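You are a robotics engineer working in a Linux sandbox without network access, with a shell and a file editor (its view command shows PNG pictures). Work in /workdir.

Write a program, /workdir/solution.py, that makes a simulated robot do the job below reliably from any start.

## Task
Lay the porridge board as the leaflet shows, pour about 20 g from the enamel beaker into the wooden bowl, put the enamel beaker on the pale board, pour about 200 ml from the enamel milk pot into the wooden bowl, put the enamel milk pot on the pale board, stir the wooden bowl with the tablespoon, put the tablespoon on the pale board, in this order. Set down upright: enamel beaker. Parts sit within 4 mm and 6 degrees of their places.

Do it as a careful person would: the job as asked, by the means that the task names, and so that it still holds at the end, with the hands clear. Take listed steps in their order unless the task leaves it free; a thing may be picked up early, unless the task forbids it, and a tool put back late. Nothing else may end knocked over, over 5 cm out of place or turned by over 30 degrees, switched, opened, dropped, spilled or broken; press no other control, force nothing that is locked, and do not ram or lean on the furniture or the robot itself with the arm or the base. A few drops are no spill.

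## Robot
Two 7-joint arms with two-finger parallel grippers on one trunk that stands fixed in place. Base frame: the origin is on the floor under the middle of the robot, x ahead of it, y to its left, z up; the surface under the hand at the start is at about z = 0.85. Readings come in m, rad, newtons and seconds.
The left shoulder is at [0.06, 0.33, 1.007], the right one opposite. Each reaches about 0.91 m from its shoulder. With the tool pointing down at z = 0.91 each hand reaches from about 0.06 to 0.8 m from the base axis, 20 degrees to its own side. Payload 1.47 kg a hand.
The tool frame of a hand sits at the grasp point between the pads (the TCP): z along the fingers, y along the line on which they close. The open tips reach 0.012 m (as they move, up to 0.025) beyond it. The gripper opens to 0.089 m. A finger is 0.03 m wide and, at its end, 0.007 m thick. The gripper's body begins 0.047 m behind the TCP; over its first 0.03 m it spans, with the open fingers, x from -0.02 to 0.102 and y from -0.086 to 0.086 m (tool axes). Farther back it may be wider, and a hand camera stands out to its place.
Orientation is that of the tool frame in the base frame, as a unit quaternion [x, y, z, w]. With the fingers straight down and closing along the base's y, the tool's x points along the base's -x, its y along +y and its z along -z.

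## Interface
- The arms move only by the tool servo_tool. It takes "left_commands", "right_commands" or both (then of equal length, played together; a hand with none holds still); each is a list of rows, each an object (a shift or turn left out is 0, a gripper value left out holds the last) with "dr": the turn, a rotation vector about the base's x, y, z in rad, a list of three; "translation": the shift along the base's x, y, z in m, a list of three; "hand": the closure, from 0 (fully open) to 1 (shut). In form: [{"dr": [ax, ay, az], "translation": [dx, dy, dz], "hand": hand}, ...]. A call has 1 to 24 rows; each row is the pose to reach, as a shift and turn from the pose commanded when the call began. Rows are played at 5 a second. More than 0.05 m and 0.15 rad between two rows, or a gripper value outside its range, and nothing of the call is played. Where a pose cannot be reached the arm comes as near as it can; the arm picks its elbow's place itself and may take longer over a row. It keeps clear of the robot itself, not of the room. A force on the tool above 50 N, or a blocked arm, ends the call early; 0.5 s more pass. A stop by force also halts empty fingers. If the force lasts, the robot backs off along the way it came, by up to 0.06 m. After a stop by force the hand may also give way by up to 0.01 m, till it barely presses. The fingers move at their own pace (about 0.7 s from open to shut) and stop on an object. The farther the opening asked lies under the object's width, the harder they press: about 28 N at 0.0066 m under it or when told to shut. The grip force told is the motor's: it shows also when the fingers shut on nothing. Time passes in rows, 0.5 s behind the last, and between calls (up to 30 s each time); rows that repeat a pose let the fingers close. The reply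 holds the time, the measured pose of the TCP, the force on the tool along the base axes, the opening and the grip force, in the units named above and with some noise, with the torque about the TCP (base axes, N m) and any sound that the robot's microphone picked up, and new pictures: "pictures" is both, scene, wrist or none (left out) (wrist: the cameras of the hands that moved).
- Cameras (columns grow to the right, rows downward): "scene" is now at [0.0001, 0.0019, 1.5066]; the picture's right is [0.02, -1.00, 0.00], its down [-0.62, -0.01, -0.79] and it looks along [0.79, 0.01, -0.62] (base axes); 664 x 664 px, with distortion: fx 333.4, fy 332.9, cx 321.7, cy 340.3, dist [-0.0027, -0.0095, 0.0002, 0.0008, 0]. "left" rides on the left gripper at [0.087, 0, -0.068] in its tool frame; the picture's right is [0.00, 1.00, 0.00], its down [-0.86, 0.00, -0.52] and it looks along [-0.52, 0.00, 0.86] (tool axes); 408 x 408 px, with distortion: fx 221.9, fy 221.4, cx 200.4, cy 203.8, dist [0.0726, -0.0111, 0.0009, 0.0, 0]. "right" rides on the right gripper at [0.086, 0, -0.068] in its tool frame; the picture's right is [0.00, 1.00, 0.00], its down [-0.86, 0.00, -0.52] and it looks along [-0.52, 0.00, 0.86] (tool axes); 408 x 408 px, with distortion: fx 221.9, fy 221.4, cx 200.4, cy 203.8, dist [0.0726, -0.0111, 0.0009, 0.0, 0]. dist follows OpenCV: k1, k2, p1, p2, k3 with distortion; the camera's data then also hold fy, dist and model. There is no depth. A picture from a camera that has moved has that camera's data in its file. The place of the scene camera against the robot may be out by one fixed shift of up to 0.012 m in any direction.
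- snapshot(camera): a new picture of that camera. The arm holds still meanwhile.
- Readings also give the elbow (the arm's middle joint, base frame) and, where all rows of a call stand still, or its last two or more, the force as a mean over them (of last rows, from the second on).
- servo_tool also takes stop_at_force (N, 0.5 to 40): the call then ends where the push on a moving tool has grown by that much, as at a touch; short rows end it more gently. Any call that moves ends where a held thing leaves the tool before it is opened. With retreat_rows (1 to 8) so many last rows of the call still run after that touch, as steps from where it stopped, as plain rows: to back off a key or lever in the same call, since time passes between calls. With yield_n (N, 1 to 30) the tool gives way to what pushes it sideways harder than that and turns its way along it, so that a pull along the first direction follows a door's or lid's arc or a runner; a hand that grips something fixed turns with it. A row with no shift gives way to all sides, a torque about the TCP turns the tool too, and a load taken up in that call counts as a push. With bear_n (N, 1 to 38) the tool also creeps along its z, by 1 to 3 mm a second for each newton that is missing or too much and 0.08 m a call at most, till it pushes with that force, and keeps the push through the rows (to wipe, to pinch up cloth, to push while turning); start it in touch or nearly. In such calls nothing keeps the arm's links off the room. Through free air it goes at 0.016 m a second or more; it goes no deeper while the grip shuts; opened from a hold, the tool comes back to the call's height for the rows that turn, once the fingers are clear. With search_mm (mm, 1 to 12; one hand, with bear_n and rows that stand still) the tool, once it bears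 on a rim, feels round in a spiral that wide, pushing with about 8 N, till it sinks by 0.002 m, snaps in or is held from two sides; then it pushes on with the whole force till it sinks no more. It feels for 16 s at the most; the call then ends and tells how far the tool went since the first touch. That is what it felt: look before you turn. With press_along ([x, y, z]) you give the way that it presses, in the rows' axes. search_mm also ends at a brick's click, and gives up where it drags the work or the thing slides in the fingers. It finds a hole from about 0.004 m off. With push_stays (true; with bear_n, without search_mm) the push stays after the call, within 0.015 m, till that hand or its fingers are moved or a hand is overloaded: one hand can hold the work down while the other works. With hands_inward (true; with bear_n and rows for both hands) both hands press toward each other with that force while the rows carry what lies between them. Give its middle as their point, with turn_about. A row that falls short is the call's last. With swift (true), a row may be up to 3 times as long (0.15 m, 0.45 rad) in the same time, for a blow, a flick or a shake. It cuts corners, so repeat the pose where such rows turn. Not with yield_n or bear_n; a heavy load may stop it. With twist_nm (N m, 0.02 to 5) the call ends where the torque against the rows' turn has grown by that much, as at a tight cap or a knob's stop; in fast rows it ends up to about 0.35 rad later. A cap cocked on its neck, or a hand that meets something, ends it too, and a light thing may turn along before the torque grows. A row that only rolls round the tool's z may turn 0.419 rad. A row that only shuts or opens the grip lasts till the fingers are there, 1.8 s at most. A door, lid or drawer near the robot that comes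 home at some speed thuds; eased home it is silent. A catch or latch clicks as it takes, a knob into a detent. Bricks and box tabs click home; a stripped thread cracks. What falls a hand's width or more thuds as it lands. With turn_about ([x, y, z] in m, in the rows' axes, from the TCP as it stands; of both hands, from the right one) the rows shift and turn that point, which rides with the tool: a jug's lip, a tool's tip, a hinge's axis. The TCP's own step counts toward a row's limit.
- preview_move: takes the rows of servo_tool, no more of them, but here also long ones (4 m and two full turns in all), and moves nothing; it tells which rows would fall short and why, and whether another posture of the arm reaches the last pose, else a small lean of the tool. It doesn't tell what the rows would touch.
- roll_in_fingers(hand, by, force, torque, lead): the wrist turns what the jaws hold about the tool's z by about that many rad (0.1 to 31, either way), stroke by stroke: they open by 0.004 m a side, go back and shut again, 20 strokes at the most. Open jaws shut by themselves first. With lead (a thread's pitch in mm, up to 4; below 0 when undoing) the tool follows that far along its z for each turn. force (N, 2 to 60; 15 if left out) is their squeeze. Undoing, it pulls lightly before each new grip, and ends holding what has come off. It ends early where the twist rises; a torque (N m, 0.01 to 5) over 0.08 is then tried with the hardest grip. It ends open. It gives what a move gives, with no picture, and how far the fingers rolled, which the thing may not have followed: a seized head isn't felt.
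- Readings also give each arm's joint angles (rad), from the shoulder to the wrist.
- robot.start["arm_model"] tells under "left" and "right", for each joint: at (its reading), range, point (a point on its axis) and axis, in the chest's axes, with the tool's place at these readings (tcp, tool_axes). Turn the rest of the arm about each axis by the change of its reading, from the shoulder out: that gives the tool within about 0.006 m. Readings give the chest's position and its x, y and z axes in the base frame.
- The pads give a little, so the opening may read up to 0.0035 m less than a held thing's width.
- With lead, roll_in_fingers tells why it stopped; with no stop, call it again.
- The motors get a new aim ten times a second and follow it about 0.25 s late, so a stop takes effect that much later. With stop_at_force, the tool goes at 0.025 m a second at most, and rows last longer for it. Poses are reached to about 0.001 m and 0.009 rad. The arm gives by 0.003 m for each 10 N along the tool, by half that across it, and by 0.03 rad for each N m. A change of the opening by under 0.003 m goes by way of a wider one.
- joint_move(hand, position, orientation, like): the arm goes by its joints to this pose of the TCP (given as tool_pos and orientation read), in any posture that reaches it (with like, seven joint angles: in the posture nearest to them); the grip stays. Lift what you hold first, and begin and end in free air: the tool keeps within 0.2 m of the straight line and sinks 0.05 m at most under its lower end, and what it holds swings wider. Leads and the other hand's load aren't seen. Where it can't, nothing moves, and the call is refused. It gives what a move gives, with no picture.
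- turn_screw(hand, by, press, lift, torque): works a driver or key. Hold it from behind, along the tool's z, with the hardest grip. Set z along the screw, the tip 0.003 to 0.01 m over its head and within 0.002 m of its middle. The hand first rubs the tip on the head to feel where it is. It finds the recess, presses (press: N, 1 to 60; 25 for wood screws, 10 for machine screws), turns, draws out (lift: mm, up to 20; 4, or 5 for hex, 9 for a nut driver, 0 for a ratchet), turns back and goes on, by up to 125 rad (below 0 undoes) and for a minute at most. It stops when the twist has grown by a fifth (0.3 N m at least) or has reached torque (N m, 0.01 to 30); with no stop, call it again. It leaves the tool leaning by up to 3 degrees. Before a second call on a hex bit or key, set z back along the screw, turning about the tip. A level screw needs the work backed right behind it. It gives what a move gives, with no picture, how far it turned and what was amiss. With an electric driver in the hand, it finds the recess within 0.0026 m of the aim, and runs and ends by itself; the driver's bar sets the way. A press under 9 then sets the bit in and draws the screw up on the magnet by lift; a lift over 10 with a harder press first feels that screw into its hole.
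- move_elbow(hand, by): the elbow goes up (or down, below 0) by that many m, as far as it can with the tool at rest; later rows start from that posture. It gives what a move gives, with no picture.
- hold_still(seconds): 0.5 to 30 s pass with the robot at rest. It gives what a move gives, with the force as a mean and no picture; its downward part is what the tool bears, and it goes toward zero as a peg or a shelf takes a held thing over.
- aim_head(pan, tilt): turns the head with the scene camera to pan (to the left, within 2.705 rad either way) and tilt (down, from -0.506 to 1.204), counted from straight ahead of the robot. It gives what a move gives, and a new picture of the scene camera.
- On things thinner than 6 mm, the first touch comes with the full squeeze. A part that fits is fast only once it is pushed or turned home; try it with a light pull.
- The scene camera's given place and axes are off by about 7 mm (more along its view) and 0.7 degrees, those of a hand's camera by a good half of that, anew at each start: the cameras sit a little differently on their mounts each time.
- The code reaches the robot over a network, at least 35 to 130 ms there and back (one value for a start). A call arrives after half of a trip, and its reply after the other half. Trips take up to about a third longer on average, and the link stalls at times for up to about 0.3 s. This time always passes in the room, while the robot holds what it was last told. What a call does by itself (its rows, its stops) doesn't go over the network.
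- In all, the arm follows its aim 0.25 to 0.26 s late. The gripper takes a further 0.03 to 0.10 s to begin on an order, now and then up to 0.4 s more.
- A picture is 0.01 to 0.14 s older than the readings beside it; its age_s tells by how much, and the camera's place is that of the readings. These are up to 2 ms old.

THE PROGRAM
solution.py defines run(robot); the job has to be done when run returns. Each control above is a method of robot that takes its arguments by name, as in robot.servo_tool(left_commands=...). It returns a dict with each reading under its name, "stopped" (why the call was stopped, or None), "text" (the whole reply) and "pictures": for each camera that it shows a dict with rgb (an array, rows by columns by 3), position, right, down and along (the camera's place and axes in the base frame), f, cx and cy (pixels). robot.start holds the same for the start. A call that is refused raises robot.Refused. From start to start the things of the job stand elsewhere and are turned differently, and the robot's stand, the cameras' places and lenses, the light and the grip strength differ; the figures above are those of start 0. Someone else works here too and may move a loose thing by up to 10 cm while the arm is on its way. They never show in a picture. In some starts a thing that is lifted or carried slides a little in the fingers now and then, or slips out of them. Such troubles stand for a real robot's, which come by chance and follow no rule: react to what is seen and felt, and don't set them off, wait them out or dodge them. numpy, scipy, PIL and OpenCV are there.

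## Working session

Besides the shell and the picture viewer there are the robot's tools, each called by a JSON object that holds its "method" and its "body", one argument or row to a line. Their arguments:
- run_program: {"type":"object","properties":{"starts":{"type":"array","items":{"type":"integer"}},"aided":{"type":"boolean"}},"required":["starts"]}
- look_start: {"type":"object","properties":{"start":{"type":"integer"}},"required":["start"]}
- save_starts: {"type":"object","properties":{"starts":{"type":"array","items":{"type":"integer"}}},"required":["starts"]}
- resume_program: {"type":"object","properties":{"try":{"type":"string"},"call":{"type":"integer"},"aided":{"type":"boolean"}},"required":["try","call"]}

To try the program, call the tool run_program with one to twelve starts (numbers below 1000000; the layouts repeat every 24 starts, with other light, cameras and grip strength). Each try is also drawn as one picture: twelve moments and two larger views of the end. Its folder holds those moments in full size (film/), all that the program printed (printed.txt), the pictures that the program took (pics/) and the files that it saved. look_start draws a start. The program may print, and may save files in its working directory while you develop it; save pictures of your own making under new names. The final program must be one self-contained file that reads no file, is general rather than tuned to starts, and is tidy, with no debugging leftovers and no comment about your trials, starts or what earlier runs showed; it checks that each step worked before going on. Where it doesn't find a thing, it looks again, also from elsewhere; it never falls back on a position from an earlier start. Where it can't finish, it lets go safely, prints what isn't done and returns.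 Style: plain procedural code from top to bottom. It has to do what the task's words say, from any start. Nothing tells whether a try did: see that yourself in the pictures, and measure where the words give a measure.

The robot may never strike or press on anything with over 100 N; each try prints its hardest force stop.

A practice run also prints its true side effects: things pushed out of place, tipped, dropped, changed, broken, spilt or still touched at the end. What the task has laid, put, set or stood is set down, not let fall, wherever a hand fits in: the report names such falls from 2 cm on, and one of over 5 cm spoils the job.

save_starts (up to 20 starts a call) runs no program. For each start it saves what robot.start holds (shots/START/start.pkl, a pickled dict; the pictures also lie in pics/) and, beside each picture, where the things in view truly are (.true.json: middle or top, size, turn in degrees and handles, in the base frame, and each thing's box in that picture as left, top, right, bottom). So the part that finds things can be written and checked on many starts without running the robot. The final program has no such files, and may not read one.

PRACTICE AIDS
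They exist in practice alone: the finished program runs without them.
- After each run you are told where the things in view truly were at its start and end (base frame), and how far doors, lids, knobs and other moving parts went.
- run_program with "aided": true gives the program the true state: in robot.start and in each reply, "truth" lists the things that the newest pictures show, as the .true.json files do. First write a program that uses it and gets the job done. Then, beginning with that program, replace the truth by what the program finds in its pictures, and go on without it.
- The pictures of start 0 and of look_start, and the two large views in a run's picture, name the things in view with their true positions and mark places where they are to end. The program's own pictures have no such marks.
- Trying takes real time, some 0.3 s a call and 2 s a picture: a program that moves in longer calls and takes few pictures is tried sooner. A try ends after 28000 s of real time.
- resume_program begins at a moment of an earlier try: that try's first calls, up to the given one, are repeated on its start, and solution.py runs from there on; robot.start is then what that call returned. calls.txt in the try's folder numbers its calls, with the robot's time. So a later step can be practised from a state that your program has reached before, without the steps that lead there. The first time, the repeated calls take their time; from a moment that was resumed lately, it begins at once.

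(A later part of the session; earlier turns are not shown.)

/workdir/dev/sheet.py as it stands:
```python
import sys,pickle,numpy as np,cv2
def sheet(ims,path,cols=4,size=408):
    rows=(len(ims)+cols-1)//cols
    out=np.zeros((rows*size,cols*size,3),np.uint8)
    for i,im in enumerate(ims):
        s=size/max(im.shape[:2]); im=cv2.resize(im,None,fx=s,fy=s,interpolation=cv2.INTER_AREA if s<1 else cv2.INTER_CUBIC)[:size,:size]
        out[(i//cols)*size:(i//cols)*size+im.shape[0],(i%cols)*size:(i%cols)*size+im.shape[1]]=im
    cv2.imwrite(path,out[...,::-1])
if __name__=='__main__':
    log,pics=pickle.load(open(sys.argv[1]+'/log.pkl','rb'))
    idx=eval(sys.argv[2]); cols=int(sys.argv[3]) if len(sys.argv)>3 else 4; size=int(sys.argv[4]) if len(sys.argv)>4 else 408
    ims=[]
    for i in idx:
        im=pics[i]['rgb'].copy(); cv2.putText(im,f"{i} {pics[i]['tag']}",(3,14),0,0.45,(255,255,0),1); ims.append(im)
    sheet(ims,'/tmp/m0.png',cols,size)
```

```bash
cd /workdir && cat dev/p3_plan.py dev/dbg.py dev/off.py dev/data.py
```

```text
# ---------------------------------------------------------------- room to move


def block(pose, low, high):
    """A box between two corners in the frame of pose, as its inverse middle pose and half sizes."""
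    low, high = np.array(low), np.array(high)
    return np.linalg.inv(pose @ shift((low + high) / 2)), (high - low) / 2


def note_surroundings():
    """Keep clear of the tray, the stores, the leaflet, the hot plate and the trivet round the pale board."""
    origin = shift(*things[PALE][:2, 3], TABLE)
    state["surroundings"] = [
        block(origin, (-0.24, 0.18, 0), (0.3, 0.6, 0.065)),
        block(origin, (0.17, -0.2, 0), (0.6, 0.8, 0.6)),
        block(origin @ shift(0.03, 0, 0) @ turn(0, 0.25, 0), (0, -0.61, 0), (0.3, -0.17, 0.3)),
        block(origin, (0.09, -1.1, 0), (0.5, -0.6, 0.1)),
        block(origin, (-0.23, -1.1, 0), (-0.01, -0.67, 0.022)),
    ]


def beyond(excess):
    """Distance from a box, given by how much each coordinate exceeds its half size."""
    return np.linalg.norm(np.maximum(excess, 0), axis=-1) + np.minimum(excess.max(-1), 0)


def gap_to_block(points, inverse, half):
    return beyond(np.abs(points @ inverse[:3, :3].T + inverse[:3, 3]) - half)


def gap_to_thing(points, name):
    pose = things[name]
    if name in SLAB:
        length, width, height, _ = SLAB[name]
        return gap_to_block(points, *block(pose, (-length / 2, -width / 2, 0), (length / 2, width / 2, height)))
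    if name == SPOON:
        return gap_to_block(points, *block(pose, (-0.1, -0.018, 0), (0.1, 0.018, 0.018)))
    local = (points - pose[:3, 3]) @ pose[:3, :3]
    section = np.stack([np.hypot(local[..., 0], local[..., 1]), local[..., 2]], -1)
    wall = np.array(WALL[name])
    if name == BOWL:
        gaps = []
        for a, b in zip(np.r_[[[0, 0]], wall[:-1]], wall):
            along = np.clip((section - a) @ (b - a) / ((b - a) @ (b - a)), 0, 1)
            gaps.append(np.linalg.norm(section - a - along[..., None] * (b - a), axis=-1))
        return np.min(gaps, 0) - 0.002
    radius, height = wall.max(0)
    gap = beyond(np.abs(section - (0, height / 2)) - (radius, height / 2))
    if name == POT:
        gap = np.minimum(gap, gap_to_block(points, *block(pose, (0.05, -0.005, 0.035), (0.095, 0.005, 0.095))))
    return gap


def gap_to_tall(points, without):
    gaps = [gap_to_block(points, *box) for box in state["surroundings"]]
    gaps += [gap_to_thing(points, name) for name in things if name != without and name not in SLAB]
    return np.min(gaps, 0)


def gap_to_flat(points):
    return np.min([points[..., 2] - TABLE] + [gap_to_thing(points, name) for name in SLAB if name in things], 0)


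def tip_reach(width):
    """How far the finger tips stand beyond the TCP at this opening."""
    return np.sqrt(0.055 ** 2 - (width / 2 - 0.009) ** 2) - 0.03


def gripper_balls(width):
    """Balls (x, y, z, radius) in the tool frame that cover the fingers, the body and the camera."""
    finger = [(0.0115, 0.0035, 0.0035, 0.0035), (0.01, 0.005, 0.018, 0.005), (0.008, 0.008, 0.034, 0.008),
              (0.003, 0.016, 0.048, 0.014), (0.003, 0.026, 0.061, 0.017)]
    balls = [(front * x, side * (width / 2 + y), tip_reach(width) - back, radius)
             for x, y, back, radius in finger for side in (-1, 1) for front in (-1, 1)]
    for side in (-1, 1):
        balls += [(0, side * 0.045, -0.08, 0.024), (0, side * 0.018, -0.068, 0.022), (0, side * 0.02, -0.115, 0.044)]
    balls += [(0, 0, -0.16, 0.048), (0, 0, -0.21, 0.05), (0, 0, -0.26, 0.055)]
    return np.array(balls + [(0.085, 0, -0.066, 0.026), (0.066, 0, -0.105, 0.018)])


def skin(name):
    """Points on a thing's surface, in its own frame."""
    if name == SPOON:
        return np.array([(x, y, 0.008) for x, y in ((-0.1, 0), (-0.05, 0), (0, 0), (0.065, 0.02), (0.065, -0.02), (0.1, 0))])
    radii, heights = np.transpose(WALL[name])
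    levels = np.linspace(0, heights[-1], 3)
    points = [ring(np.interp(z, heights, radii), z, 8 if name in JARS else 14) for z in levels]
    if name == POT:
        points.append([(0.075, 0, 0.04), (0.095, 0, 0.065), (0.075, 0, 0.092)])
    return np.concatenate(points)


def clearance(poses, width, name, grips, held):
    """Least room round the gripper and its load (grips: its pose in the tool, at the poses marked held)."""
    balls = gripper_balls(width)
    points = moved(poses, balls[:, :3])
    room = (gap_to_tall(points, name) - balls[:, 3]).min((1, 2))
    floor = (gap_to_flat(points) - balls[:, 3] * np.where(balls[:, 3] > 0.02, 1.15, 1)).min((1, 2))
    if held.any():
        load = moved(poses[:, held] @ grips[:, None], skin(name))
        room = np.minimum(room, gap_to_tall(load, name).min((1, 2)) + 0.004)
    return np.where(floor < -0.0005, -1.0, room)


def stretch(hand, poses):
    """Least distance from the shoulder to the wrist that each pose calls for."""
    model = state["arms"][hand]
    shoulder = moved(state["chest"], [model["point"][0]])[0]
    local = ((shoulder - poses[..., :3, 3])[..., None, :] @ poses[..., :3, :3])[..., 0, :]
    return np.hypot(np.hypot(local[..., 0], local[..., 1]) - 0.076, local[..., 2] + 0.247)


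def choose(hand, ways, costs, width, name=None, grips=None, held=(), joints=None, least=0.004):
    """Index and cost of the best of the ways that the arm can follow with room to spare, or None.

    held lists the waypoints that are approached with the thing in the fingers.
    """
    joints = read(hand, "joint angles") if joints is None else joints
    ways, costs = np.asarray(ways), np.array(costs, float)
    grips = np.broadcast_to(np.eye(4) if grips is None else grips, (len(ways), 4, 4))
    reach = stretch(hand, ways).max(1)
    costs += 30 * np.maximum(reach - 0.6, 0)
    order = np.argsort(costs)
    order = order[reach[order] < 0.641]
    low, high = np.transpose(state["arms"][hand]["range"])
    begin = chain(hand, joints[None])[0]
    for first in range(0, min(len(order), 4000), 800):
        group = order[first:first + 800]
        room = clearance(ways[group], width, name, grips[group], np.isin(np.arange(ways.shape[1]), held))
        ranked = np.argsort(costs[group] + 120 * np.maximum(0.025 - room, 0))
        group = group[ranked[room[ranked] > least]]
        for batch in np.array_split(group, 1 + len(group) // 100)[:3]:
            if not len(batch):
                continue
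            poses, legs = between(np.concatenate([np.tile(begin, (len(batch), 1, 1, 1)), ways[batch]], 1), 0.03, 0.15)
            trail, misses, places = follow(hand, joints, poses)
            room = clearance(poses, width, name, grips[batch], np.isin(legs, held))
            forearm = np.stack([places[:, :, 3] * part + places[:, :, 5] * (1 - part) for part in (0, 0.33, 0.67, 1)], 2)
            arm_room = np.minimum(gap_to_tall(forearm, None), forearm[..., 2] - TABLE).min((1, 2)) - 0.065
            margin = np.minimum(trail - low, high - trail).min((1, 2))
            travel = np.linalg.norm(np.diff(trail, axis=1), axis=2)
            total = (costs[batch] + 120 * np.maximum(0.025 - room, 0) + 3 * np.maximum(0.4 - margin, 0)
                     + 0.1 * travel.sum(1) + 3 * np.maximum(travel.max(1, initial=0) - 0.3, 0)
                     + 8 * np.maximum(0.12 - arm_room, 0))
            good = (misses.max(1) < 0.0015) & (room > least) & (arm_room > 0.02) & (margin > 0.07)
            if good.any():
                best = np.argmin(np.where(good, total, np.inf))
                debug("chose", hand, name, "cost %.2f room %.3f arm %.3f margin %.2f jerk %.2f reach %.3f of %d" % (
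                    total[best], room[best], arm_room[best], margin[best], travel[best].max(initial=0), reach[batch[best]], good.sum()))
                return batch[best], total[best]
    debug("no way", hand, name, len(ways), len(order))
    return None


import pickle, time, sys
np.set_printoptions(precision=4, suppress=True, linewidth=170)
PICS = []; T0 = time.time()
def debug(*a):
    print("[%.0f|%.0f]" % (state["reading"].get("time", 0), time.time() - T0), *a)
def keep(camera, tag=""):
    r = state["robot"].snapshot(camera=camera)
    p = dict(r["pictures"][camera]); p.update(cam=camera, tag=tag, truth=r.get("truth"), tool={h: tool(h) for h in HANDS},
        width={h: float(read(h, "width")) for h in HANDS}, time=state["reading"]["time"])
    PICS.append(p)
    return p
def true_pose(t):
    n = t["name"]; yaw = np.radians(t["yaw"])
    if n == PALE: return standing(*t.get("top", t.get("centre"))[:2], TABLE, yaw)
    c = np.array(t["centre"]); T = standing(c[0], c[1], c[2] - t["size"][2] / 2, yaw)
    return T @ shift(-0.02, 0, 0) if n == POT else T
def see_truth(camera="scene", tag=""):
    p = keep(camera, tag)
    for t in p["truth"]:
        if t["name"] in (BOARD, PALE, BOWL, BEAKER, POT, SPOON, *JARS): things[t["name"]] = true_pose(t)
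    return {t["name"]: (t.get("centre"), t.get("yaw"), t.get("tilt")) for t in p["truth"]}
def setup(robot):
    arms = robot.start.get("arm_model") or pickle.load(open("/workdir/shots/0/start.pkl", "rb"))["arm_model"]
    state.update(robot=robot, reading=robot.start, arms=arms, chest=shift(robot.start["chest position"]))
def dump():
    pickle.dump(([], [{k: v for k, v in p.items() if k not in ("smooth", "hidden", "lab")} for p in PICS]), open("log.pkl", "wb"))
import sys,time; sys.path.insert(0,'/workdir/dev')
for f in ('p1_head','p2_motion','p3_plan','p4_see','p5_find','dbg'):
    try: exec(compile(open(f'/workdir/dev/{f}.py').read(),f+'.py','exec'))
    except FileNotFoundError: pass
from data import *
from sheet import sheet
NAMES=(BOARD,PALE,BOWL,POT,RASPBERRY,HAZELNUT,BEAKER,SPOON)
class R0: start=pickle.load(open('/workdir/shots/0/start.pkl','rb'))
setup(R0); state['looks']={n:appearance(n) for n in NAMES}
def reset(): state['errors']={c:np.zeros(6) for c in ('left','right','scene')}; things.clear()
reset()
def dev(p):
    r=dict(R0.start)
    for h in HANDS:
        r[h+'_tool_pos']=p['tool'][h][:3,3]; r[h+'_orientation']=Rotation.from_matrix(p['tool'][h][:3,:3]).as_quat(); r[h+'_width']=p['width'][h]
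    state['reading']=r; q=develop(p,p['cam']); q['id']=p.get('id'); q['tag']=p['tag']; return q
def truth(p): return {t['name']:true_pose(t) for t in p['truth'] if t['name'] in NAMES}
def load(run): return pickle.load(open(f'/workdir/runs/{run}/log.pkl','rb'))[1]
def show(pic,poses,k=2,mask=None):
    im=np.clip(pic['rgb'],0,255).astype(np.uint8)
    if mask is not None: im=np.where(mask[...,None]>0,im,im//2+np.uint8([0,0,90]))
    im=cv2.resize(im,None,fx=k,fy=k,interpolation=cv2.INTER_CUBIC)
    for n,T in poses.items():
        v=lens(pic)@T
        if v[2,3]<0.02: continue
        for s in state['looks'][n][0]:
            for u,w in (pixels(v,outline(v,s,3)[0])+0.5)*k-0.5: cv2.circle(im,(int(round(u)),int(round(w))),0 if k>2 else 1,(0,255,0),-1)
    return im
import pickle,glob,json,numpy as np
def all_pictures(runs=('004_start0','006_start0','013_start1','013_start5','013_start8','013_start16'),shots=range(24)):
    for r in runs:
        log,pics=pickle.load(open(f'/workdir/runs/{r}/log.pkl','rb'))
        for i,p in enumerate(pics):
            p['id']=f'{r}/{i}'; yield p
    for s in shots:
        st=pickle.load(open(f'/workdir/shots/{s}/start.pkl','rb'))
        from scipy.spatial.transform import Rotation
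        tool={}
        for h in ('left','right'):
            T=np.eye(4); T[:3,3]=st[h+'_tool_pos']; T[:3,:3]=Rotation.from_quat(st[h+'_orientation']).as_matrix(); tool[h]=T
        for c,p in st['pictures'].items():
            d=json.load(open(glob.glob(f'/workdir/shots/{s}/pics/*{c}.true.json')[0]))
            p=dict(p); p.update(cam=c,tag='start',truth=d if isinstance(d,list) else d.get('things'),tool=tool,width={h:st[h+'_width'] for h in tool},id=f'shot{s}/{c}'); yield p
```

```bash
cd /workdir && cat dev/p4_see.py dev/p5_find.py
```

```text
# ---------------------------------------------------------------- how things look

# Range of log(red / green), log(green / blue) and log brightness of each colour, counted from the table's.
COLOURS = {
    "brown": ((0.23, 0.12, -1.4), (0.36, 0.28, -0.45)),
    "pale": ((0.055, 0.13, -0.7), (0.13, 0.22, 0.5)),
    "orange": ((0.36, 0.33, -2.5), (0.95, 0.95, -0.3)),
    "red": ((0.6, -0.35, -2.0), (2.5, 0.05, 0.1)),
    "ochre": ((0.24, 0.42, -0.85), (0.36, 0.62, 0.3)),
    "light": ((-0.04, -0.04, -0.55), (0.2, 0.17, 1.0)),
    "black": ((-0.2, -0.2, -4.0), (0.25, 0.15, -1.0)),
    "blue": ((-0.7, -0.7, -1.6), (-0.08, -0.1, 0.2)),
}
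SOFT = np.array([0.04, 0.04, 0.2])
LAYERS = [*COLOURS, "steel"]
DIRECTIONS = 6
CAMERA_DOUBT = (0.008, 0.008, 0.012, 0.015, 0.015, 0.015)
# The spoon's handle from its end to its neck, as (x, half width, height).
HANDLE = ((-0.099, 0.002, 0.003), (-0.094, 0.008, 0.003), (-0.082, 0.01, 0.004), (-0.05, 0.0075, 0.008),
          (-0.02, 0.0048, 0.013), (0.01, 0.003, 0.017), (0.028, 0.003, 0.014))


def slab_ring(name, z):
    length, width, _, radius = SLAB[name]
    points = ring(radius, z, 32) @ turn(0, 0, np.pi / 32)[:3, :3]
    return points + np.sign(points) * (length / 2 - radius, width / 2 - radius, 0)


def top_patch(colour, *points):
    points = np.concatenate(points)
    return colour, points, np.tile(UP, (len(points), 1))


def side_patch(colour, radius, *heights):
    points = np.concatenate([ring(radius, z, 16) for z in heights])
    return colour, points, points * (1, 1, 0) / radius


def appearance(name):
    """Convex shapes whose silhouettes show as edges, and coloured patches; the first of each is the main one."""
    if name in SLAB:
        length, width, height, _ = SLAB[name]
        grid = np.array([(x * (length / 2 - 0.01), y * (width / 2 - 0.01), height) for x in np.linspace(-1, 1, 9)
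                         for y in np.linspace(-1, 1, 5) if max(abs(x), abs(y)) == 1])
        if name == PALE:
            return [slab_ring(name, height)], [top_patch("pale", grid, grid * (0.5, 0.4, 1))]
        shapes = [np.r_[slab_ring(name, 0), slab_ring(name, height)]] + [ring(0.017, 0.0005, 24) + RECESS[jar] for jar in JARS]
        discs = [top_patch(colour, ring(0.009, 0, 6) + RECESS[jar]) for jar, colour in zip(JARS, ("red", "ochre"))]
        return shapes, [top_patch("brown", grid), *discs]
    if name == SPOON:
        bowl = ring(1, 0, 24) * (0.034, 0.02, 0) + (0.065, 0, 0)
        bowl[:, 2] = np.interp(bowl[:, 0], (0.031, 0.099), (0.011, 0.014))
        spine = np.array([(x, 0, z) for x, _, z in HANDLE])
        handle = np.array([(x, side * y, z) for x, y, z in HANDLE for side in (-1, 1)])
        middle = np.r_[spine[1:], (spine[1:] + spine[:-1]) / 2]
        return [bowl, handle], [top_patch("steel", bowl[::2] * (0.7, 0.7, 1) + (0.02, 0, 0)), top_patch("steel", middle)]
    shapes = [np.concatenate([ring(*level) for level in WALL[name]]), ring(*WALL[name][-1])]
    if name == BOWL:
        return shapes[:1], [top_patch("orange", ring(0.067, 0.06, 20), ring(0.04, 0.06, 8)), side_patch("orange", 0.07, 0.04)]
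    if name == POT:
        return shapes, [top_patch("black", ring(0.05, 0.094, 20)), side_patch("red", 0.051, 0.03, 0.07)]
    if name == BEAKER:
        return shapes, [top_patch("blue", ring(0.0263, 0.0845, 16)), side_patch("light", 0.025, 0.03, 0.065)]
    lid = "red" if name == RASPBERRY else "ochre"
    top, side = top_patch(lid, ring(0.018, 0.052, 10), ring(0.008, 0.052, 3)), side_patch(lid, 0.0225, 0.047)
    return shapes, [(lid, np.r_[top[1], side[1]], np.r_[top[2], side[2]]), side_patch("light", 0.024, 0.017, 0.028)]


# ---------------------------------------------------------------- pictures


def take_picture(camera):
    raw = state["robot"].snapshot(camera=camera)["pictures"][camera]
    return develop(raw, camera)


def develop(raw, camera):
    """The picture undistorted, with its camera's data, where the grippers were, and how well each pixel
    matches each colour and each direction of edge."""
    matrix = np.array([[raw["f"], 0, raw["cx"]], [0, raw.get("fy", raw["f"]), raw["cy"]], [0, 0, 1]])
    size = raw["rgb"].shape[1::-1]
    lookup = cv2.initUndistortRectifyMap(matrix, np.array(raw.get("dist", np.zeros(5))), None, matrix, size, cv2.CV_32FC1)
    rgb = cv2.GaussianBlur(cv2.remap(raw["rgb"].astype(np.float32), *lookup, cv2.INTER_CUBIC), (0, 0), 0.7)
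    inside = cv2.erode(cv2.remap(np.ones(size[::-1], np.uint8), *lookup, cv2.INTER_NEAREST), np.ones((7, 7)),
                       borderValue=0)
    pose = shift(raw["position"])
    pose[:3, :3] = Rotation.from_matrix(np.c_[raw["right"], raw["down"], raw["along"]]).as_matrix()

    logs = np.log(np.maximum(rgb, 0) + 8)
    tones = cv2.transform(logs, np.array([[1, -1, 0], [0, 1, -1], [1 / 3, 1 / 3, 1 / 3]]))
    samples = tones[::4, ::4].reshape(-1, 3)
    samples = samples[samples[:, 2] >= min(np.log(60), np.median(samples[:, 2]))]
    grey = np.zeros(3)
    for spread in (0.12, 0.08, 0.05, 0.05):
        weights = np.exp(-0.5 * ((samples[:, :2] - grey[:2]) ** 2).sum(1) / spread ** 2) + 1e-9
        grey = weights @ samples / weights.sum()
    tones = ((tones - grey) / SOFT).astype(np.float32)
    layers = []
    for low, high in COLOURS.values():
        excess = tones - np.clip(tones, np.float32(low / SOFT), np.float32(high / SOFT))
        layers.append(np.exp(-0.5 * cv2.transform(excess * excess, np.ones((1, 3)))))
    light = logs.mean(2)
    around = cv2.resize(cv2.medianBlur(np.uint8(40 * light[2::4, 2::4]), 15), size) / 40
    layers.append(np.abs(light - around) / 0.16 - 0.4)
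    across, down = cv2.Sobel(logs, -1, 1, 0, scale=1 / 8), cv2.Sobel(logs, -1, 0, 1, scale=1 / 8)
    xx, xy, yy = (cv2.transform(a * b, np.ones((1, 3)) / 3) for a, b in ((across, across), (across, down), (down, down)))
    for angle in np.arange(DIRECTIONS) * np.pi / DIRECTIONS:
        c, s = float(np.cos(2 * angle)), float(np.sin(2 * angle))
        strength = np.sqrt(np.maximum((xx - yy) * c + 2 * xy * s - 0.3 * (xx + yy), 0))
        layers.append(cv2.GaussianBlur(cv2.dilate(np.minimum(strength / 0.05, 1), np.ones((2, 2))), (0, 0), 0.8))
    return {"camera": camera, "pose": pose, "matrix": matrix, "rgb": rgb, "inside": inside,
            "layers": np.array([np.uint8(255 * np.clip(layer, 0, 1)) for layer in layers]),
            "hands": {hand: (tool(hand), float(read(hand, "width"))) for hand in HANDS}}


def nudge(change):
    return shift(change[:3]) @ turn(change[3:])


def eye(picture, error=None):
    """Pose of the picture's camera, with its mounting error put right."""
    return picture["pose"] @ nudge(state["errors"][picture["camera"]] if error is None else error)


def lens(picture, error=None):
    return picture["matrix"] @ np.linalg.inv(eye(picture, error))[:3]


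def pixels(view, points):
    seen = points @ view[:, :3].T + view[:, 3]
    return seen[..., :2] / np.maximum(seen[..., 2:], 0.01)


def outline(view, shape, gap, most=400):
    """Points on a convex shape's silhouette, evenly spaced in the picture, and their outward normals there."""
    flat = pixels(view, shape)
    first = cv2.convexHull(flat.astype(np.float32), returnPoints=False).ravel()
    second = np.append(first[1:], first[0])
    sides = flat[second] - flat[first]
    lengths = np.hypot(*sides.T) + 1e-9
    ends = np.cumsum(lengths)
    way = np.linspace(0, ends[-1], int(np.clip(ends[-1] / gap, 4, most)), endpoint=False)
    side = np.searchsorted(ends, way, "right")
    rest = ((ends[side] - way) / lengths[side])[:, None]
    return shape[first[side]] * rest + shape[second[side]] * (1 - rest), (sides / lengths[:, None])[side, ::-1] * (1, -1)


def paint_out(mask, view, points):
    if (points @ view[2, :3] + view[2, 3]).max() > 0.03:
        hull = cv2.convexHull(np.int32(np.clip(pixels(view, points), -4000, 4000)))
        cv2.fillConvexPoly(mask, hull, 0)
        cv2.polylines(mask, [hull], True, 0, 5)


def open_view(picture, name, pose=None):
    """Mask of the pixels in which neither a gripper nor another thing hides the named thing at this pose."""
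    mask, view, place = picture["inside"].copy(), lens(picture), eye(picture)[:3, 3]
    for hand, (hand_pose, width) in picture["hands"].items():
        for part in gripper_parts(width, hand != picture["camera"]):
            paint_out(mask, view, moved(hand_pose, part))
    for other, other_pose in things.items():
        if other != name and other not in SLAB:
            shapes = [moved(other_pose, shape) for shape in state["looks"][other][0]]
            nearer = pose is None or name in SLAB or (
                np.linalg.norm(shapes[0].mean(0) - place) < np.linalg.norm(middle(name, pose) - place))
            for shape in shapes if nearer else ():
                paint_out(mask, view, shape)
    return mask


def gripper_parts(width, whole):
    """Convex parts of a gripper in its tool frame: as its own camera sees it, or the whole with the wrist."""
    def section(x, near, far, z):
        return [(front * x, y, z) for front in (-1, 1) for y in (near, far)]

    tip, half = tip_reach(width), width / 2
    pad = section(0.015, half, half + 0.007, tip) + section(0.016, half, half + 0.015, tip - 0.04)
    link = section(0.018, half, half + 0.033, tip - 0.04) + section(0.019, 0.005, 0.07, -0.075)
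    parts = [np.array(part) * (1, side, 1) for part in (pad, link) for side in (-1, 1)]
    if whole:
        parts.append(np.r_[ring(0.06, -0.08, 8), ring(0.065, -0.3, 8)])
        parts.append(np.r_[ring(0.03, -0.045, 6), ring(0.03, -0.11, 6)] + (0.08, 0, 0))
    return parts + [np.array(section(0.046, -0.07, 0.07, -0.083) + section(0.04, -0.07, 0.07, -0.095))]


def middle(name, pose):
    return pose[:3, 3] + pose[:3, 2] * (WALL[name][-1][1] / 2 if name in WALL else 0.008)


def gather(image, spots):
    """Flat indices of an image's pixels; pixels beyond it go to its border."""
    spots = np.clip(np.rint(spots).astype(int), 0, np.array(image.shape[:-3:-1]) - 1)
    return spots[..., 1] * image.shape[-1] + spots[..., 0]


def likeness(name, pose, picture, mask, slides=np.zeros((1, 3))):
    """How much the picture looks like the thing at pose, slid by each of slides, and the share of it in view."""
    shapes, patches = state["looks"][name]
    view, centre = lens(picture), middle(name, pose)
    place = (eye(picture)[:3, 3] - pose[:3, 3]) @ pose[:3, :3]
    offsets = (pixels(view, centre + slides) - pixels(view, centre))[:, None]
    view = view @ pose
    traces = [outline(view, shape, 3, 28) for shape in shapes]
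    spots, normals = pixels(view, np.concatenate([t[0] for t in traces])), np.concatenate([t[1] for t in traces])
    direction = np.rint(np.arctan2(normals[:, 1], normals[:, 0]) / np.pi * DIRECTIONS).astype(int) % DIRECTIONS
    outer = len(spots) if name == SPOON else len(traces[0][0])
    margin = max(3.0, (0.014 if name in SLAB else 0.008) * picture["matrix"][0, 0] / np.linalg.norm(place))
    signs = [(len(LAYERS) + direction, spots, 1.0),
             (LAYERS.index(patches[0][0]), spots[:outer] + margin * normals[:outer], -1.0)]
    for number, (colour, points, facing) in enumerate(patches):
        toward = place - points
        shown = (toward * facing).sum(1) > 0.2 * np.linalg.norm(toward, axis=1)
        if shown.sum() >= 3:
            signs.append((LAYERS.index(colour), pixels(view, points[shown]), 0.5 if number else 1.5))
    total, share = 0.0, 0.0
    for layer, spots, weight in signs:
        index = gather(mask, spots + offsets)
        match = picture["layers"].ravel()[index + layer * mask.size] / np.float32(255)
        free = mask.ravel()[index]
        match = np.where(free, match if weight > 0 else 1 - match, 0.4).mean(1)
        total, share = total + abs(weight) * np.log(0.04 + 0.96 * match), share + abs(weight) * free.mean(1)
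    weights = sum(abs(sign[2]) for sign in signs)
    return np.exp(total / weights), share / weights


def edges_near(picture, mask, spots, normals, reach):
    """The strongest edge across each spot of an outline, whether there is one, and whether the spot is in view."""
    steps = np.arange(-reach - 1, reach + 1.01, 0.5)
    profile = 0
    for aside in (-1.2, 0, 1.2):
        line = np.float32((spots + aside * normals[:, ::-1] * (-1, 1))[:, None] + normals[:, None] * steps[:, None])
        profile = profile + cv2.remap(picture["rgb"], line[..., 0], line[..., 1], cv2.INTER_CUBIC) / 3
    slope, steps = np.linalg.norm(profile[:, 2:] - profile[:, :-2], axis=2), steps[1:-1]
    peaks = (slope[:, 1:-1] >= slope[:, :-2]) & (slope[:, 1:-1] >= slope[:, 2:])
    best = np.argmax(peaks * slope[:, 1:-1] * np.exp(-0.5 * (steps[1:-1] / reach) ** 2), 1) + 1
    before, top, after = (slope[np.arange(len(best)), best + k] for k in (-1, 0, 1))
    distance = steps[best] + 0.25 * (before - after) / np.minimum(before - 2 * top + after, -1e-6)
    free = mask.ravel()[gather(mask, spots)] > 0
    return spots + normals * distance[:, None], free & (top >= before) & (top >= after) & (top > 4), free


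def fit(poses, pictures, freedom, reaches=(5, 3, 2), cameras=()):
    """Poses (a dict by name) that lay the things' outlines on the pictures' edges; mends the named cameras too.

    freedom gives how far each pose may plausibly change along and about its own axes. Also returns the share
    of the outlines in view that lies on an edge.
    """
    names = list(poses)
    scale = np.concatenate([freedom[name] for name in names] + [CAMERA_DOUBT] * len(cameras))
    values = np.concatenate([np.zeros(6 * len(names))] + [state["errors"][camera] for camera in cameras])
    pivots = {name: shift(middle(name, np.eye(4))) for name in names}

    def placed(name, change):
        return poses[name] @ pivots[name] @ nudge(change) @ np.linalg.inv(pivots[name])

    def view_of(picture, name, own):
        return lens(picture, own[6:] if len(own) > 6 else None) @ placed(name, own[:6])

    sights = []
    for picture in pictures:
        for number, name in enumerate(names):
            blocks = [number] + [len(names) + k for k, camera in enumerate(cameras) if camera == picture["camera"]]
            sights.append((picture, name, open_view(picture, name, poses[name]), (6 * np.c_[blocks] + range(6)).ravel()))
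    for reach in reaches:
        gaps, slopes, in_view = [np.zeros(0)], [np.zeros((0, len(values)))], 0
        for picture, name, mask, columns in sights:
            view = view_of(picture, name, values[columns])
            if view[2, 3] < 0.02:
                continue
            points, normals = map(np.concatenate, zip(*[outline(view, shape, 4) for shape in state["looks"][name][0]]))
            spots = pixels(view, points)
            found, good, free = edges_near(picture, mask, spots, normals, reach)
            in_view += free.sum()
            slope = np.zeros((good.sum(), len(values)))
            for column, change in zip(columns, np.diag(1e-3 * scale[columns])):
                changed = pixels(view_of(picture, name, values[columns] + change), points[good])
                slope[:, column] = 1e3 * ((changed - spots[good]) * normals[good]).sum(1)
            gaps.append(((spots - found) * normals).sum(1)[good])
            slopes.append(slope)
        gaps, slopes, step = np.concatenate(gaps), np.concatenate(slopes), np.zeros(len(values))
        for _ in range(12):
            weighted = slopes.T / (1 + ((gaps + slopes @ step) / max(0.4, reach / 6)) ** 2)
            step = -np.linalg.solve(weighted @ slopes + np.eye(len(values)), weighted @ gaps + values / scale)
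        values = values + step * scale
    state["errors"].update(zip(cameras, values.reshape(-1, 6)[len(names):]))
    agreed = (np.abs(gaps + slopes @ step) < 1).sum() / max(in_view, 25)
    return {name: placed(name, change) for name, change in zip(names, values.reshape(-1, 6))}, agreed


# ---------------------------------------------------------------- finding things


def support(name, points):
    """Height of the surface on which the thing would stand at each of the points."""
    heights = np.full(len(points), TABLE)
    for slab in SLAB:
        if slab in things and name not in SLAB:
            local = moved(np.linalg.inv(things[slab]), points)[:, :2]
            heights[(np.abs(local) < np.array(SLAB[slab][:2]) / 2).all(1)] = TABLE + SLAB[slab][2]
            if slab == BOARD and name in RECESS:
                heights[np.linalg.norm(local - RECESS[name][:2], axis=1) < 0.008] = TABLE + RECESS[name][2]
    return heights


def stances(name):
    """The ways in which a thing may lie on a surface, with its middle over the origin."""
    if name in (BOARD, PALE, SPOON):
        return [turn(0, 0, yaw) for yaw in degrees(range(0, 180 if name == PALE else 360, 10))]
    lying = shift(0, 0, 0.024) @ turn(0, np.pi / 2, 0) @ shift(0, 0, -0.026)
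    return [np.eye(4)] + [turn(0, 0, yaw) @ lying for yaw in degrees(range(0, 360, 30)) if name in JARS]


def freedom(name):
    """How far a first guess at a resting thing's pose may be out, along and about its own axes."""
    if name in JARS:
        return 0.01, 0.01, 0.006, 0.15, 0.15, 1e-6
    return 0.02, 0.02, 1e-6, 1e-6, 1e-6, 1e-6 if name in WALL else 0.1


def hunt(name, picture, mask, area):
    """The few poses within an area (two corners) at which the picture looks most like the thing."""
    step = 0.012 if name in SLAB else 0.006 if name in (BOWL, POT) else 0.004
    (x0, y0), (x1, y1) = area
    grid = np.mgrid[x0:x1:step, y0:y1:step, 0:1].reshape(3, -1).T
    grid[:, 2] = support(name, grid)
    view, distance = lens(picture), np.linalg.norm(grid - eye(picture)[:3, 3], axis=1).min()
    centres = grid + middle(name, np.eye(4))
    spots, size = pixels(view, centres), mask.shape[0]
    radius = 0.08 if name in SLAB else 0.015 if name == SPOON else WALL[name][-1][0] + 0.006
    width = int(min(2 * radius * picture["matrix"][0, 0] / distance, 120)) + 1
    coloured = cv2.dilate(picture["layers"][LAYERS.index(state["looks"][name][1][0][0])] * mask, np.ones((width, width)))
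    hopeful = (centres @ view[2, :3] + view[2, 3] > 0.04) & (np.abs(spots - size / 2) < 0.55 * size).all(1)
    grid = grid[hopeful & (coloured.ravel()[gather(mask, spots)] > 120)]
    tiles = np.floor(grid[:, :2] / np.clip(0.17 * distance, 0.024, 0.12)) @ (1000, 1)
    found = []
    for tile in np.unique(tiles):
        places = grid[tiles == tile]
        centre = places.mean(0)
        for stance in stances(name):
            scores, shares = likeness(name, shift(centre) @ stance, picture, mask, places - centre)
            best = np.argmax(scores * (shares > 0.35))
            found.append((scores[best] * (shares[best] > 0.35), shift(places[best]) @ stance))
    poses = []
    for _, pose in sorted(found, key=lambda entry: -entry[0])[:60]:
        if all(apart(pose, other) > 0.025 or np.linalg.norm(turn_between(pose, other)) > 1 for other in poses):
            poses.append(pose)
    return poses[:3]


def rating(name, pose, pictures, masks, slides=np.zeros((1, 3))):
    """Likeness over all pictures that show the place, for each slide."""
    total, weight = 0.0, 0.0
    for picture, mask in zip(pictures, masks):
        if (lens(picture) @ np.append(middle(name, pose), 1))[2] > 0.03:
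            scores, shares = likeness(name, pose, picture, mask, slides)
            total, weight = total + scores * shares ** 2, weight + shares ** 2
    return (total + 0.3 * 0.02) / (weight + 0.02) * np.ones(len(slides))


def polish(name, pose, pictures, masks):
    """The pose near this one that the pictures are most like, and how like it they are."""
    axes = [axis for axis in (3, 4, 5) if freedom(name)[axis] > 0.05]
    slides = np.mgrid[-2:3, -2:3, 0:1].reshape(3, -1).T * (0.005 if name in SLAB else 0.003)
    for scale in (1.0, 0.6, 0.3):
        pivot = shift(middle(name, np.eye(4)))
        angles = np.eye(6)[axes] * scale * (0.22 if name in JARS else 0.07)
        tries = [pose] + [pose @ pivot @ nudge(change) @ np.linalg.inv(pivot) for change in np.r_[angles, -angles]]
        scores = np.array([rating(name, each, pictures, masks, slides * scale) for each in tries])
        which, slide = np.unravel_index(np.argmax(scores), scores.shape)
        pose = shift(slides[slide] * scale) @ tries[which]
    return pose, scores.max()


def with_handle(pose, pictures):
    """The pot's pose, turned to where its red handle shows."""
    handle = np.array([(0.07, 0, 0.087), (0.078, 0, 0.085), (0.085, 0, 0.079), (0.09, 0, 0.066), (0.085, 0, 0.05)])
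    yaws = degrees(range(0, 360, 3))
    points = moved(np.array([pose @ turn(0, 0, yaw) for yaw in yaws]), handle)
    votes = np.zeros(len(yaws))
    for picture in pictures:
        mask, view = open_view(picture, POT, pose), lens(picture)
        paint_out(mask, view, moved(pose, state["looks"][POT][0][0]))
        index = gather(mask, pixels(view, points))
        red = picture["layers"][LAYERS.index("red")].ravel()[index] / 255
        votes += np.where(mask.ravel()[index], red, 0.35).mean(1)
    votes = sum(np.roll(votes, k) * (3 - abs(k)) for k in range(-2, 3))
    return pose @ turn(0, 0, yaws[np.argmax(votes)])


def upright(name, pose):
    """The pose set straight on the surface under it."""
    centre = middle(name, pose)
    return standing(*centre[:2], support(name, centre[None])[0], yaw_of(pose))


def sharpen(name, pose, pictures):
    """A resting thing's pose fitted to the pictures' edges."""
    pose = fit({name: pose}, pictures, {name: freedom(name)})[0][name]
    if name not in JARS or tilt_of(pose) < 0.11:
        pose = fit({name: upright(name, pose)}, pictures, {name: freedom(BOWL if name in JARS else name)}, (3, 2))[0][name]
    return with_handle(pose, pictures) if name == POT else pose


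def find(name, pictures, area=None, guess=None):
    """Pose of a thing that the pictures show, at a guessed pose or anywhere in an area; else None."""
    masks = [open_view(picture, name) for picture in pictures]
    guesses = [] if guess is None else [guess]
    for picture, mask in zip(pictures, masks) if area else ():
        guesses += [polish(name, pose, [picture], [mask])[0] for pose in hunt(name, picture, mask, area)]
    guesses.sort(key=lambda pose: -rating(name, pose, pictures, masks)[0])
    best, best_score = None, LIKE_ENOUGH
    for pose in guesses[:3]:
        pose = sharpen(name, polish(name, pose, pictures, masks)[0], pictures)
        score = rating(name, pose, pictures, masks)[0]
        debug("   rated", name, round(score, 2), middle(name, pose), round(np.degrees(yaw_of(pose))), round(np.degrees(tilt_of(pose))))
        if score > best_score:
            best, best_score = pose, score
    return best
```

```bash
cd /workdir && cat dev/e8.py dev/e4.py dev/e7.py dev/sheet.py; cat /tmp/t9.py; python3 dev/sheet.py runs/013_start8 "[0,4,5,6,7,8,12,13,14]" 3 520
```

```text
def run(robot):
    setup(robot); print('wall start',time.time()%10000)
    try: go()
    finally: dump(); print('wall end',time.time()%10000)
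def view_pose(point,yaw,lean,distance):
    T=pointing(yaw,lean); d=T[:3,:3]@np.array([-0.36,0,0.93])
    T[:3,3]=point-distance*d-T[:3,:3]@np.array([0.087,0,-0.068]); return T
def look_from(hand,point,yaws,leans,distance,tag):
    ways=[];costs=[]
    for i,yw in enumerate(yaws):
        for j,l in enumerate(leans):
            T=view_pose(point,yw,l,distance); ways.append([T]); costs.append(0.5*i+0.5*j)
    r=choose(hand,ways,costs,OPEN,least=0.02)
    if r is None: return
    move(hand,ways[r[0]],width=OPEN); keep(hand,tag)
def go():
    for h in HANDS: rest(h)
    call('aim_head',pan=0.0,tilt=0.8); print(see_truth('scene','overview')); note_surroundings()
    r=call('hold_still',seconds=30); print(r['left_mean force'],r['right_mean force'])
    for h in HANDS:
        s=SIDE[h]; c=things[BOARD][:3,3]
        for yaw,lean,d in ((-0.9*s,25,0.3),(-1.8*s,40,0.27),(0,45,0.33)):
            look_from(h,c,yaw+degrees(0,15,-15,30,-30),degrees(lean,lean+10,lean-10),d,'board')
        for n in ((BOWL,RASPBERRY,HAZELNUT,PALE,BEAKER) if h=='left' else (BEAKER,POT,SPOON)):
            c=things[n][:3,3]+[0,0,0.03]; b=np.arctan2(c[1]-0.33*s,c[0]-0.06)
            look_from(h,c,b+degrees(0,20,-20,40,-40),degrees(30,40,50,60),0.25,n)
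        rest(h)
def run(robot):
    setup(robot)
    try: go()
    finally: dump()
def raised(T,z):
    T=T.copy(); T[2,3]=z; return T
def grasps(name):
    out=[]
    for a in degrees(np.arange(0,360,15)):
        if name==BEAKER:
            for l in (50,60,70): out.append((things[name]@shift(0,0,0.062)@pointing(a,np.radians(l))@shift(0,0,-0.006),abs(l-60)/30))
        if name==POT and 0.9<abs((a+np.pi)%(2*np.pi)-np.pi)<2.3:
            for s in (1,-1):
                for l in (0,20): out.append((things[name]@turn(0,0,a)@shift(0.0515,0,0.084)@pointing(s*np.pi/2,np.radians(l))@shift(0,0,-0.008),l/40))
    return out
def lip_frame(name,grip):
    t=np.linalg.inv(grip); d=-t[:2,3] if name==POT else t[:2,2]
    r,h=WALL[name][-1]
    return turn(0,0,np.arctan2(d[1],d[0]))@shift(r,0,h)
def pour_pose(name,grip,phi,tilt):
    t=np.degrees(tilt)
    if name==POT: back=np.interp(t,[0,45,75],[0.05,0.035,0.025]); up=np.interp(t,[0,25,45,75],[0.185,0.16,0.115,0.09])
    else: back=np.interp(t,[0,60,130],[0.02,0.015,0.0]); up=np.interp(t,[0,60,100,130],[0.175,0.125,0.105,0.12])
    lip=standing(*things[BOWL][:3,3],phi)@shift(-back,0,up)@turn(0,tilt,0)
    return lip@np.linalg.inv(grip@lip_frame(name,grip))
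def take(hand,name,tails,width):
    ways=[];costs=[];grips=[];opts=[]
    for g,c in grasps(name):
        grip=np.linalg.inv(g)@things[name]
        for tail,tc,o in tails(grip):
            ways.append([g@shift(0,0,-0.08) if name==POT else shift(0,0,0.04)@g@shift(0,0,-0.04),g,shift(0,0,0.02)@g]+tail); costs.append(c+tc); grips.append(grip); opts.append(o)
    r=choose(hand,ways,costs,width,name,np.array(grips),range(2,len(ways[0])))
    if r is None: return None
    k=r[0]; w=ways[k]; print('grasp',w[1][:3,3],w[1][:3,2],w[1][:3,0],opts[k])
    was=things[name]; move(hand,w[:1],width=width); a=tool(hand)
    for i in range(3): call('servo_tool',**{hand+'_commands':[{}]}); print('settle',(tool(hand)-a)[:3,3]*1000,(tool(hand)-w[0])[:3,3]*1000)
    see_truth(hand,name+' pre')
    if apart(was,things[name])>0.003:
        debug('moved',name,things[name][:3,3]); return take(hand,name,tails,width)
    move(hand,w[1:2],step=0.02,stop_at_force=6)
    debug('closed',set_fingers(hand,0),read(hand,'grip_force'))
    move(hand,w[2:3],step=0.02); print(see_truth(hand,name+' lifted').get(name))
    return w,grips[k],opts[k]
def relay(name,width):
    def tails(grip):
        back=np.linalg.inv(grip)
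        for dy in degrees(np.arange(-120,121,30)):
            for x,y in ((0.36,-0.05),(0.33,0.05),(0.33,0.15)):
                end=standing(x,y,TABLE,yaw_of(things[name])+dy)
                yield [raised(things[name],0.975)@back,raised(end,0.975)@back,end@back],0.2*abs(dy)-2*y,None
    w,grip,_=take('right',name,tails,width)
    move('right',w[3:5]+[shift(0,0,0.012)@w[5]],step=0.025,swing=0.1); print(see_truth('right',name+' over').get(name))
    move('right',[shift(0,0,-0.01)@w[5]],step=0.003,stop_at_force=4); debug('down',tool('right')[:3,3]-w[5][:3,3],read('right','wrist_force'))
    set_fingers('right',width); move('right',[tool('right')@shift(0,0,-0.08)]); rest('right'); print(see_truth().get(name))
def pour(name,width,tilts,key):
    def tails(grip):
        for phi in degrees(np.arange(0,360,20)):
            yield [raised(things[name],0.945)@np.linalg.inv(grip)]+[pour_pose(name,grip,phi,t) for t in degrees(key)],0,phi
    r=take('left',name,tails,width)
    if r is None:
        relay(name,width); r=take('left',name,tails,width)
    w,grip,phi=r; h='left'
    move(h,w[3:5],step=0.025,swing=0.1); debug('full',weigh(h,30),read(h,'ft_torque'),read(h,'width')); keep('scene','before')
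    last=0
    for t in tilts:
        move(h,[pour_pose(name,grip,phi,np.radians(u)) for u in np.linspace(last,t,2+int(abs(t-last)/15))[1:]],swing=0.05 if t-last>10 else 0.02); last=t
        g=weigh(h,6 if name==BEAKER else 3); debug(t,round(g,1),read(h,'width'),state['reading'].get('sound'),see_truth(h,f'{name} {t}').get(name))
    keep('scene','tilted')
    move(h,[pour_pose(name,grip,phi,np.radians(u)) for u in np.linspace(last,0,8)[1:]],swing=0.08); debug('after',weigh(h,30)); keep(h,'after')
    ways=[];costs=[];back=np.linalg.inv(grip); now=tool(h)@grip
    for dy in degrees(np.arange(-180,181,20)):
        for u in (-0.1,0.1):
            end=standing(*moved(things[PALE],[(u,0,0.011)])[0],yaw_of(now)+dy)
            ways.append([raised(end,0.945)@back,end@back]); costs.append(0.2*abs(dy))
    k,c=choose(h,ways,costs,width,name,grip,(0,1)); w=ways[k]
    move(h,[w[0],shift(0,0,0.012)@w[1]],step=0.025,swing=0.1)
    move(h,[shift(0,0,-0.01)@w[1]],step=0.003,stop_at_force=4); debug('down',tool(h)[:3,3]-w[1][:3,3],read(h,'wrist_force'))
    set_fingers(h,width); move(h,[shift(0,0,0.04)@tool(h)@shift(0,0,-0.04) if name==BEAKER else tool(h)@shift(0,0,-0.06)]); rest(h); print(see_truth().get(name))
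def go():
    see_truth(); note_surroundings()
    pour(BEAKER,0.085,(70,80,88,94,100,105,110,115,120,125,130),(0,45,90,130))
    pour(POT,0.035,(35,44,48,52,56,60,64,68,71),(0,25,50,80))
def run(robot):
    setup(robot)
    try: go()
    finally: dump()
def go():
    h='left'
    grip=np.linalg.inv(shift(0,0,0.062)@pointing(0,np.radians(60))@shift(0,0,-0.006))
    phi=np.radians(255)
    def at(x,y,z,t):
        return standing(x,y,z,phi)@turn(0,np.radians(t),0)@np.linalg.inv(grip@shift(0.0275,0,0.085))
    first=(0.36,-0.16)
    spots=[(0.37,y) for y in np.arange(-0.04,0.4,0.07)]+[(0.285,y) for y in np.arange(-0.04,0.4,0.07)[::-1]]
    move(h,[at(*first,1.05,0)],step=0.02,swing=0.08)
    move(h,[at(*first,0.96,60),at(*first,0.9,90)],step=0.02,swing=0.08); move(h,[at(*first,0.895,TILT)],swing=0.03); keep(h,'tilt')
    axis=(at(*first,0.88,TILT)@grip)[:3,2]
    def shake(amp,n,tag):
        rows=[{'translation':(axis*amp*1e-3*q).tolist()} for q in [-1,1]*n]+[{},{}]
        call('servo_tool',left_commands=rows); p=keep(h,f'{tag} amp {amp}x{n}')
        g=cv2.GaussianBlur(p['rgb'],(0,0),1).astype(float); v,u=np.mgrid[:408,:408]; r=np.hypot(u-202,v-272)
        ref=np.percentile(g[...,2][r<60],90); area=((g[...,2]<0.3*ref)&(r<68)).sum(); debug(tag,amp,n,area); return area
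    for k in range(25):
        if shake(16 if k else 12,3,f'a{k}')<4600: break
    for k,s in enumerate(spots):
        move(h,[at(*s,0.89,TILT)],step=0.01)
        if shake(16,2,f'b{k}')<500: break
    move(h,[at(0.22,0.0,0.89,TILT)],step=0.01)
    move(h,[at(0.22,0.0,0.915,130)],swing=0.05); call('hold_still',seconds=2); keep(h,'empty')
    move(h,[at(0.36,0.3,1.2,30),at(0.55,0.6,1.2,10)])
    for y in (-0.04,0.1,0.24,0.36):
        T=shift(0.3,y-0.03,0.95)@pointing(np.pi/2,np.radians(31)); move('right',[shift(0,0,0.05)@T,T]); keep('right',f'count {y}')
TILT=103
import sys,pickle,numpy as np,cv2
def sheet(ims,path,cols=4,size=408):
    rows=(len(ims)+cols-1)//cols
    out=np.zeros((rows*size,cols*size,3),np.uint8)
    for i,im in enumerate(ims):
        s=size/max(im.shape[:2]); im=cv2.resize(im,None,fx=s,fy=s,interpolation=cv2.INTER_AREA if s<1 else cv2.INTER_CUBIC)[:size,:size]
        out[(i//cols)*size:(i//cols)*size+im.shape[0],(i%cols)*size:(i%cols)*size+im.shape[1]]=im
    cv2.imwrite(path,out[...,::-1])
if __name__=='__main__':
    log,pics=pickle.load(open(sys.argv[1]+'/log.pkl','rb'))
    idx=eval(sys.argv[2]); cols=int(sys.argv[3]) if len(sys.argv)>3 else 4; size=int(sys.argv[4]) if len(sys.argv)>4 else 408
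    ims=[]
    for i in idx:
        im=pics[i]['rgb'].copy(); cv2.putText(im,f"{i} {pics[i]['tag']}",(3,14),0,0.45,(255,255,0),1); ims.append(im)
    sheet(ims,'/tmp/m0.png',cols,size)
exec(open('/workdir/dev/off.py').read())
LOG=[]
def debug(*a): LOG.append(a)
LIKE_ENOUGH=0.0
from collections import defaultdict
tm=defaultdict(float)
for p in all_pictures(runs=('013_start1','013_start5','013_start8','013_start16')):
    if p['cam']!='scene': continue
    reset(); pic=dev(p); T=truth(p); line=''
    for n in NAMES:
        LOG.clear(); t=time.time(); pose=find(n,[pic],WORKTOP); tm[n]+=time.time()-t
        if pose is None: line+=f' | {n[:4]} none'; continue
        sc=max(l[2] for l in LOG); other=[l[2] for l in LOG if np.linalg.norm(l[3]-middle(n,pose))>0.03]
        if n==BOARD:
            # calibrate on truth
            pass
        if n in T:
            d=np.linalg.norm(middle(n,pose)[:2]-middle(n,T[n])[:2])*1000; dy=(np.degrees(yaw_of(pose)-yaw_of(T[n]))+180)%360-180
            line+=f" | {n[:4] if n[0]!='e' else n[7:11]} {sc:.2f}/{max(other+[0]):.2f} {d:3.0f}"+(f" {dy:4.0f}" if n in (BOARD,SPOON,POT) else f" {np.degrees(tilt_of(pose)):2.0f}" if n in JARS else '')+('!!' if d>30 else '')
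        else: line+=f' | {n[:4]} {sc:.2f} ?'
        if sc>0.45: things[n]=pose
    print(p['id'][-9:],line,flush=True)
print(dict(tm))
```

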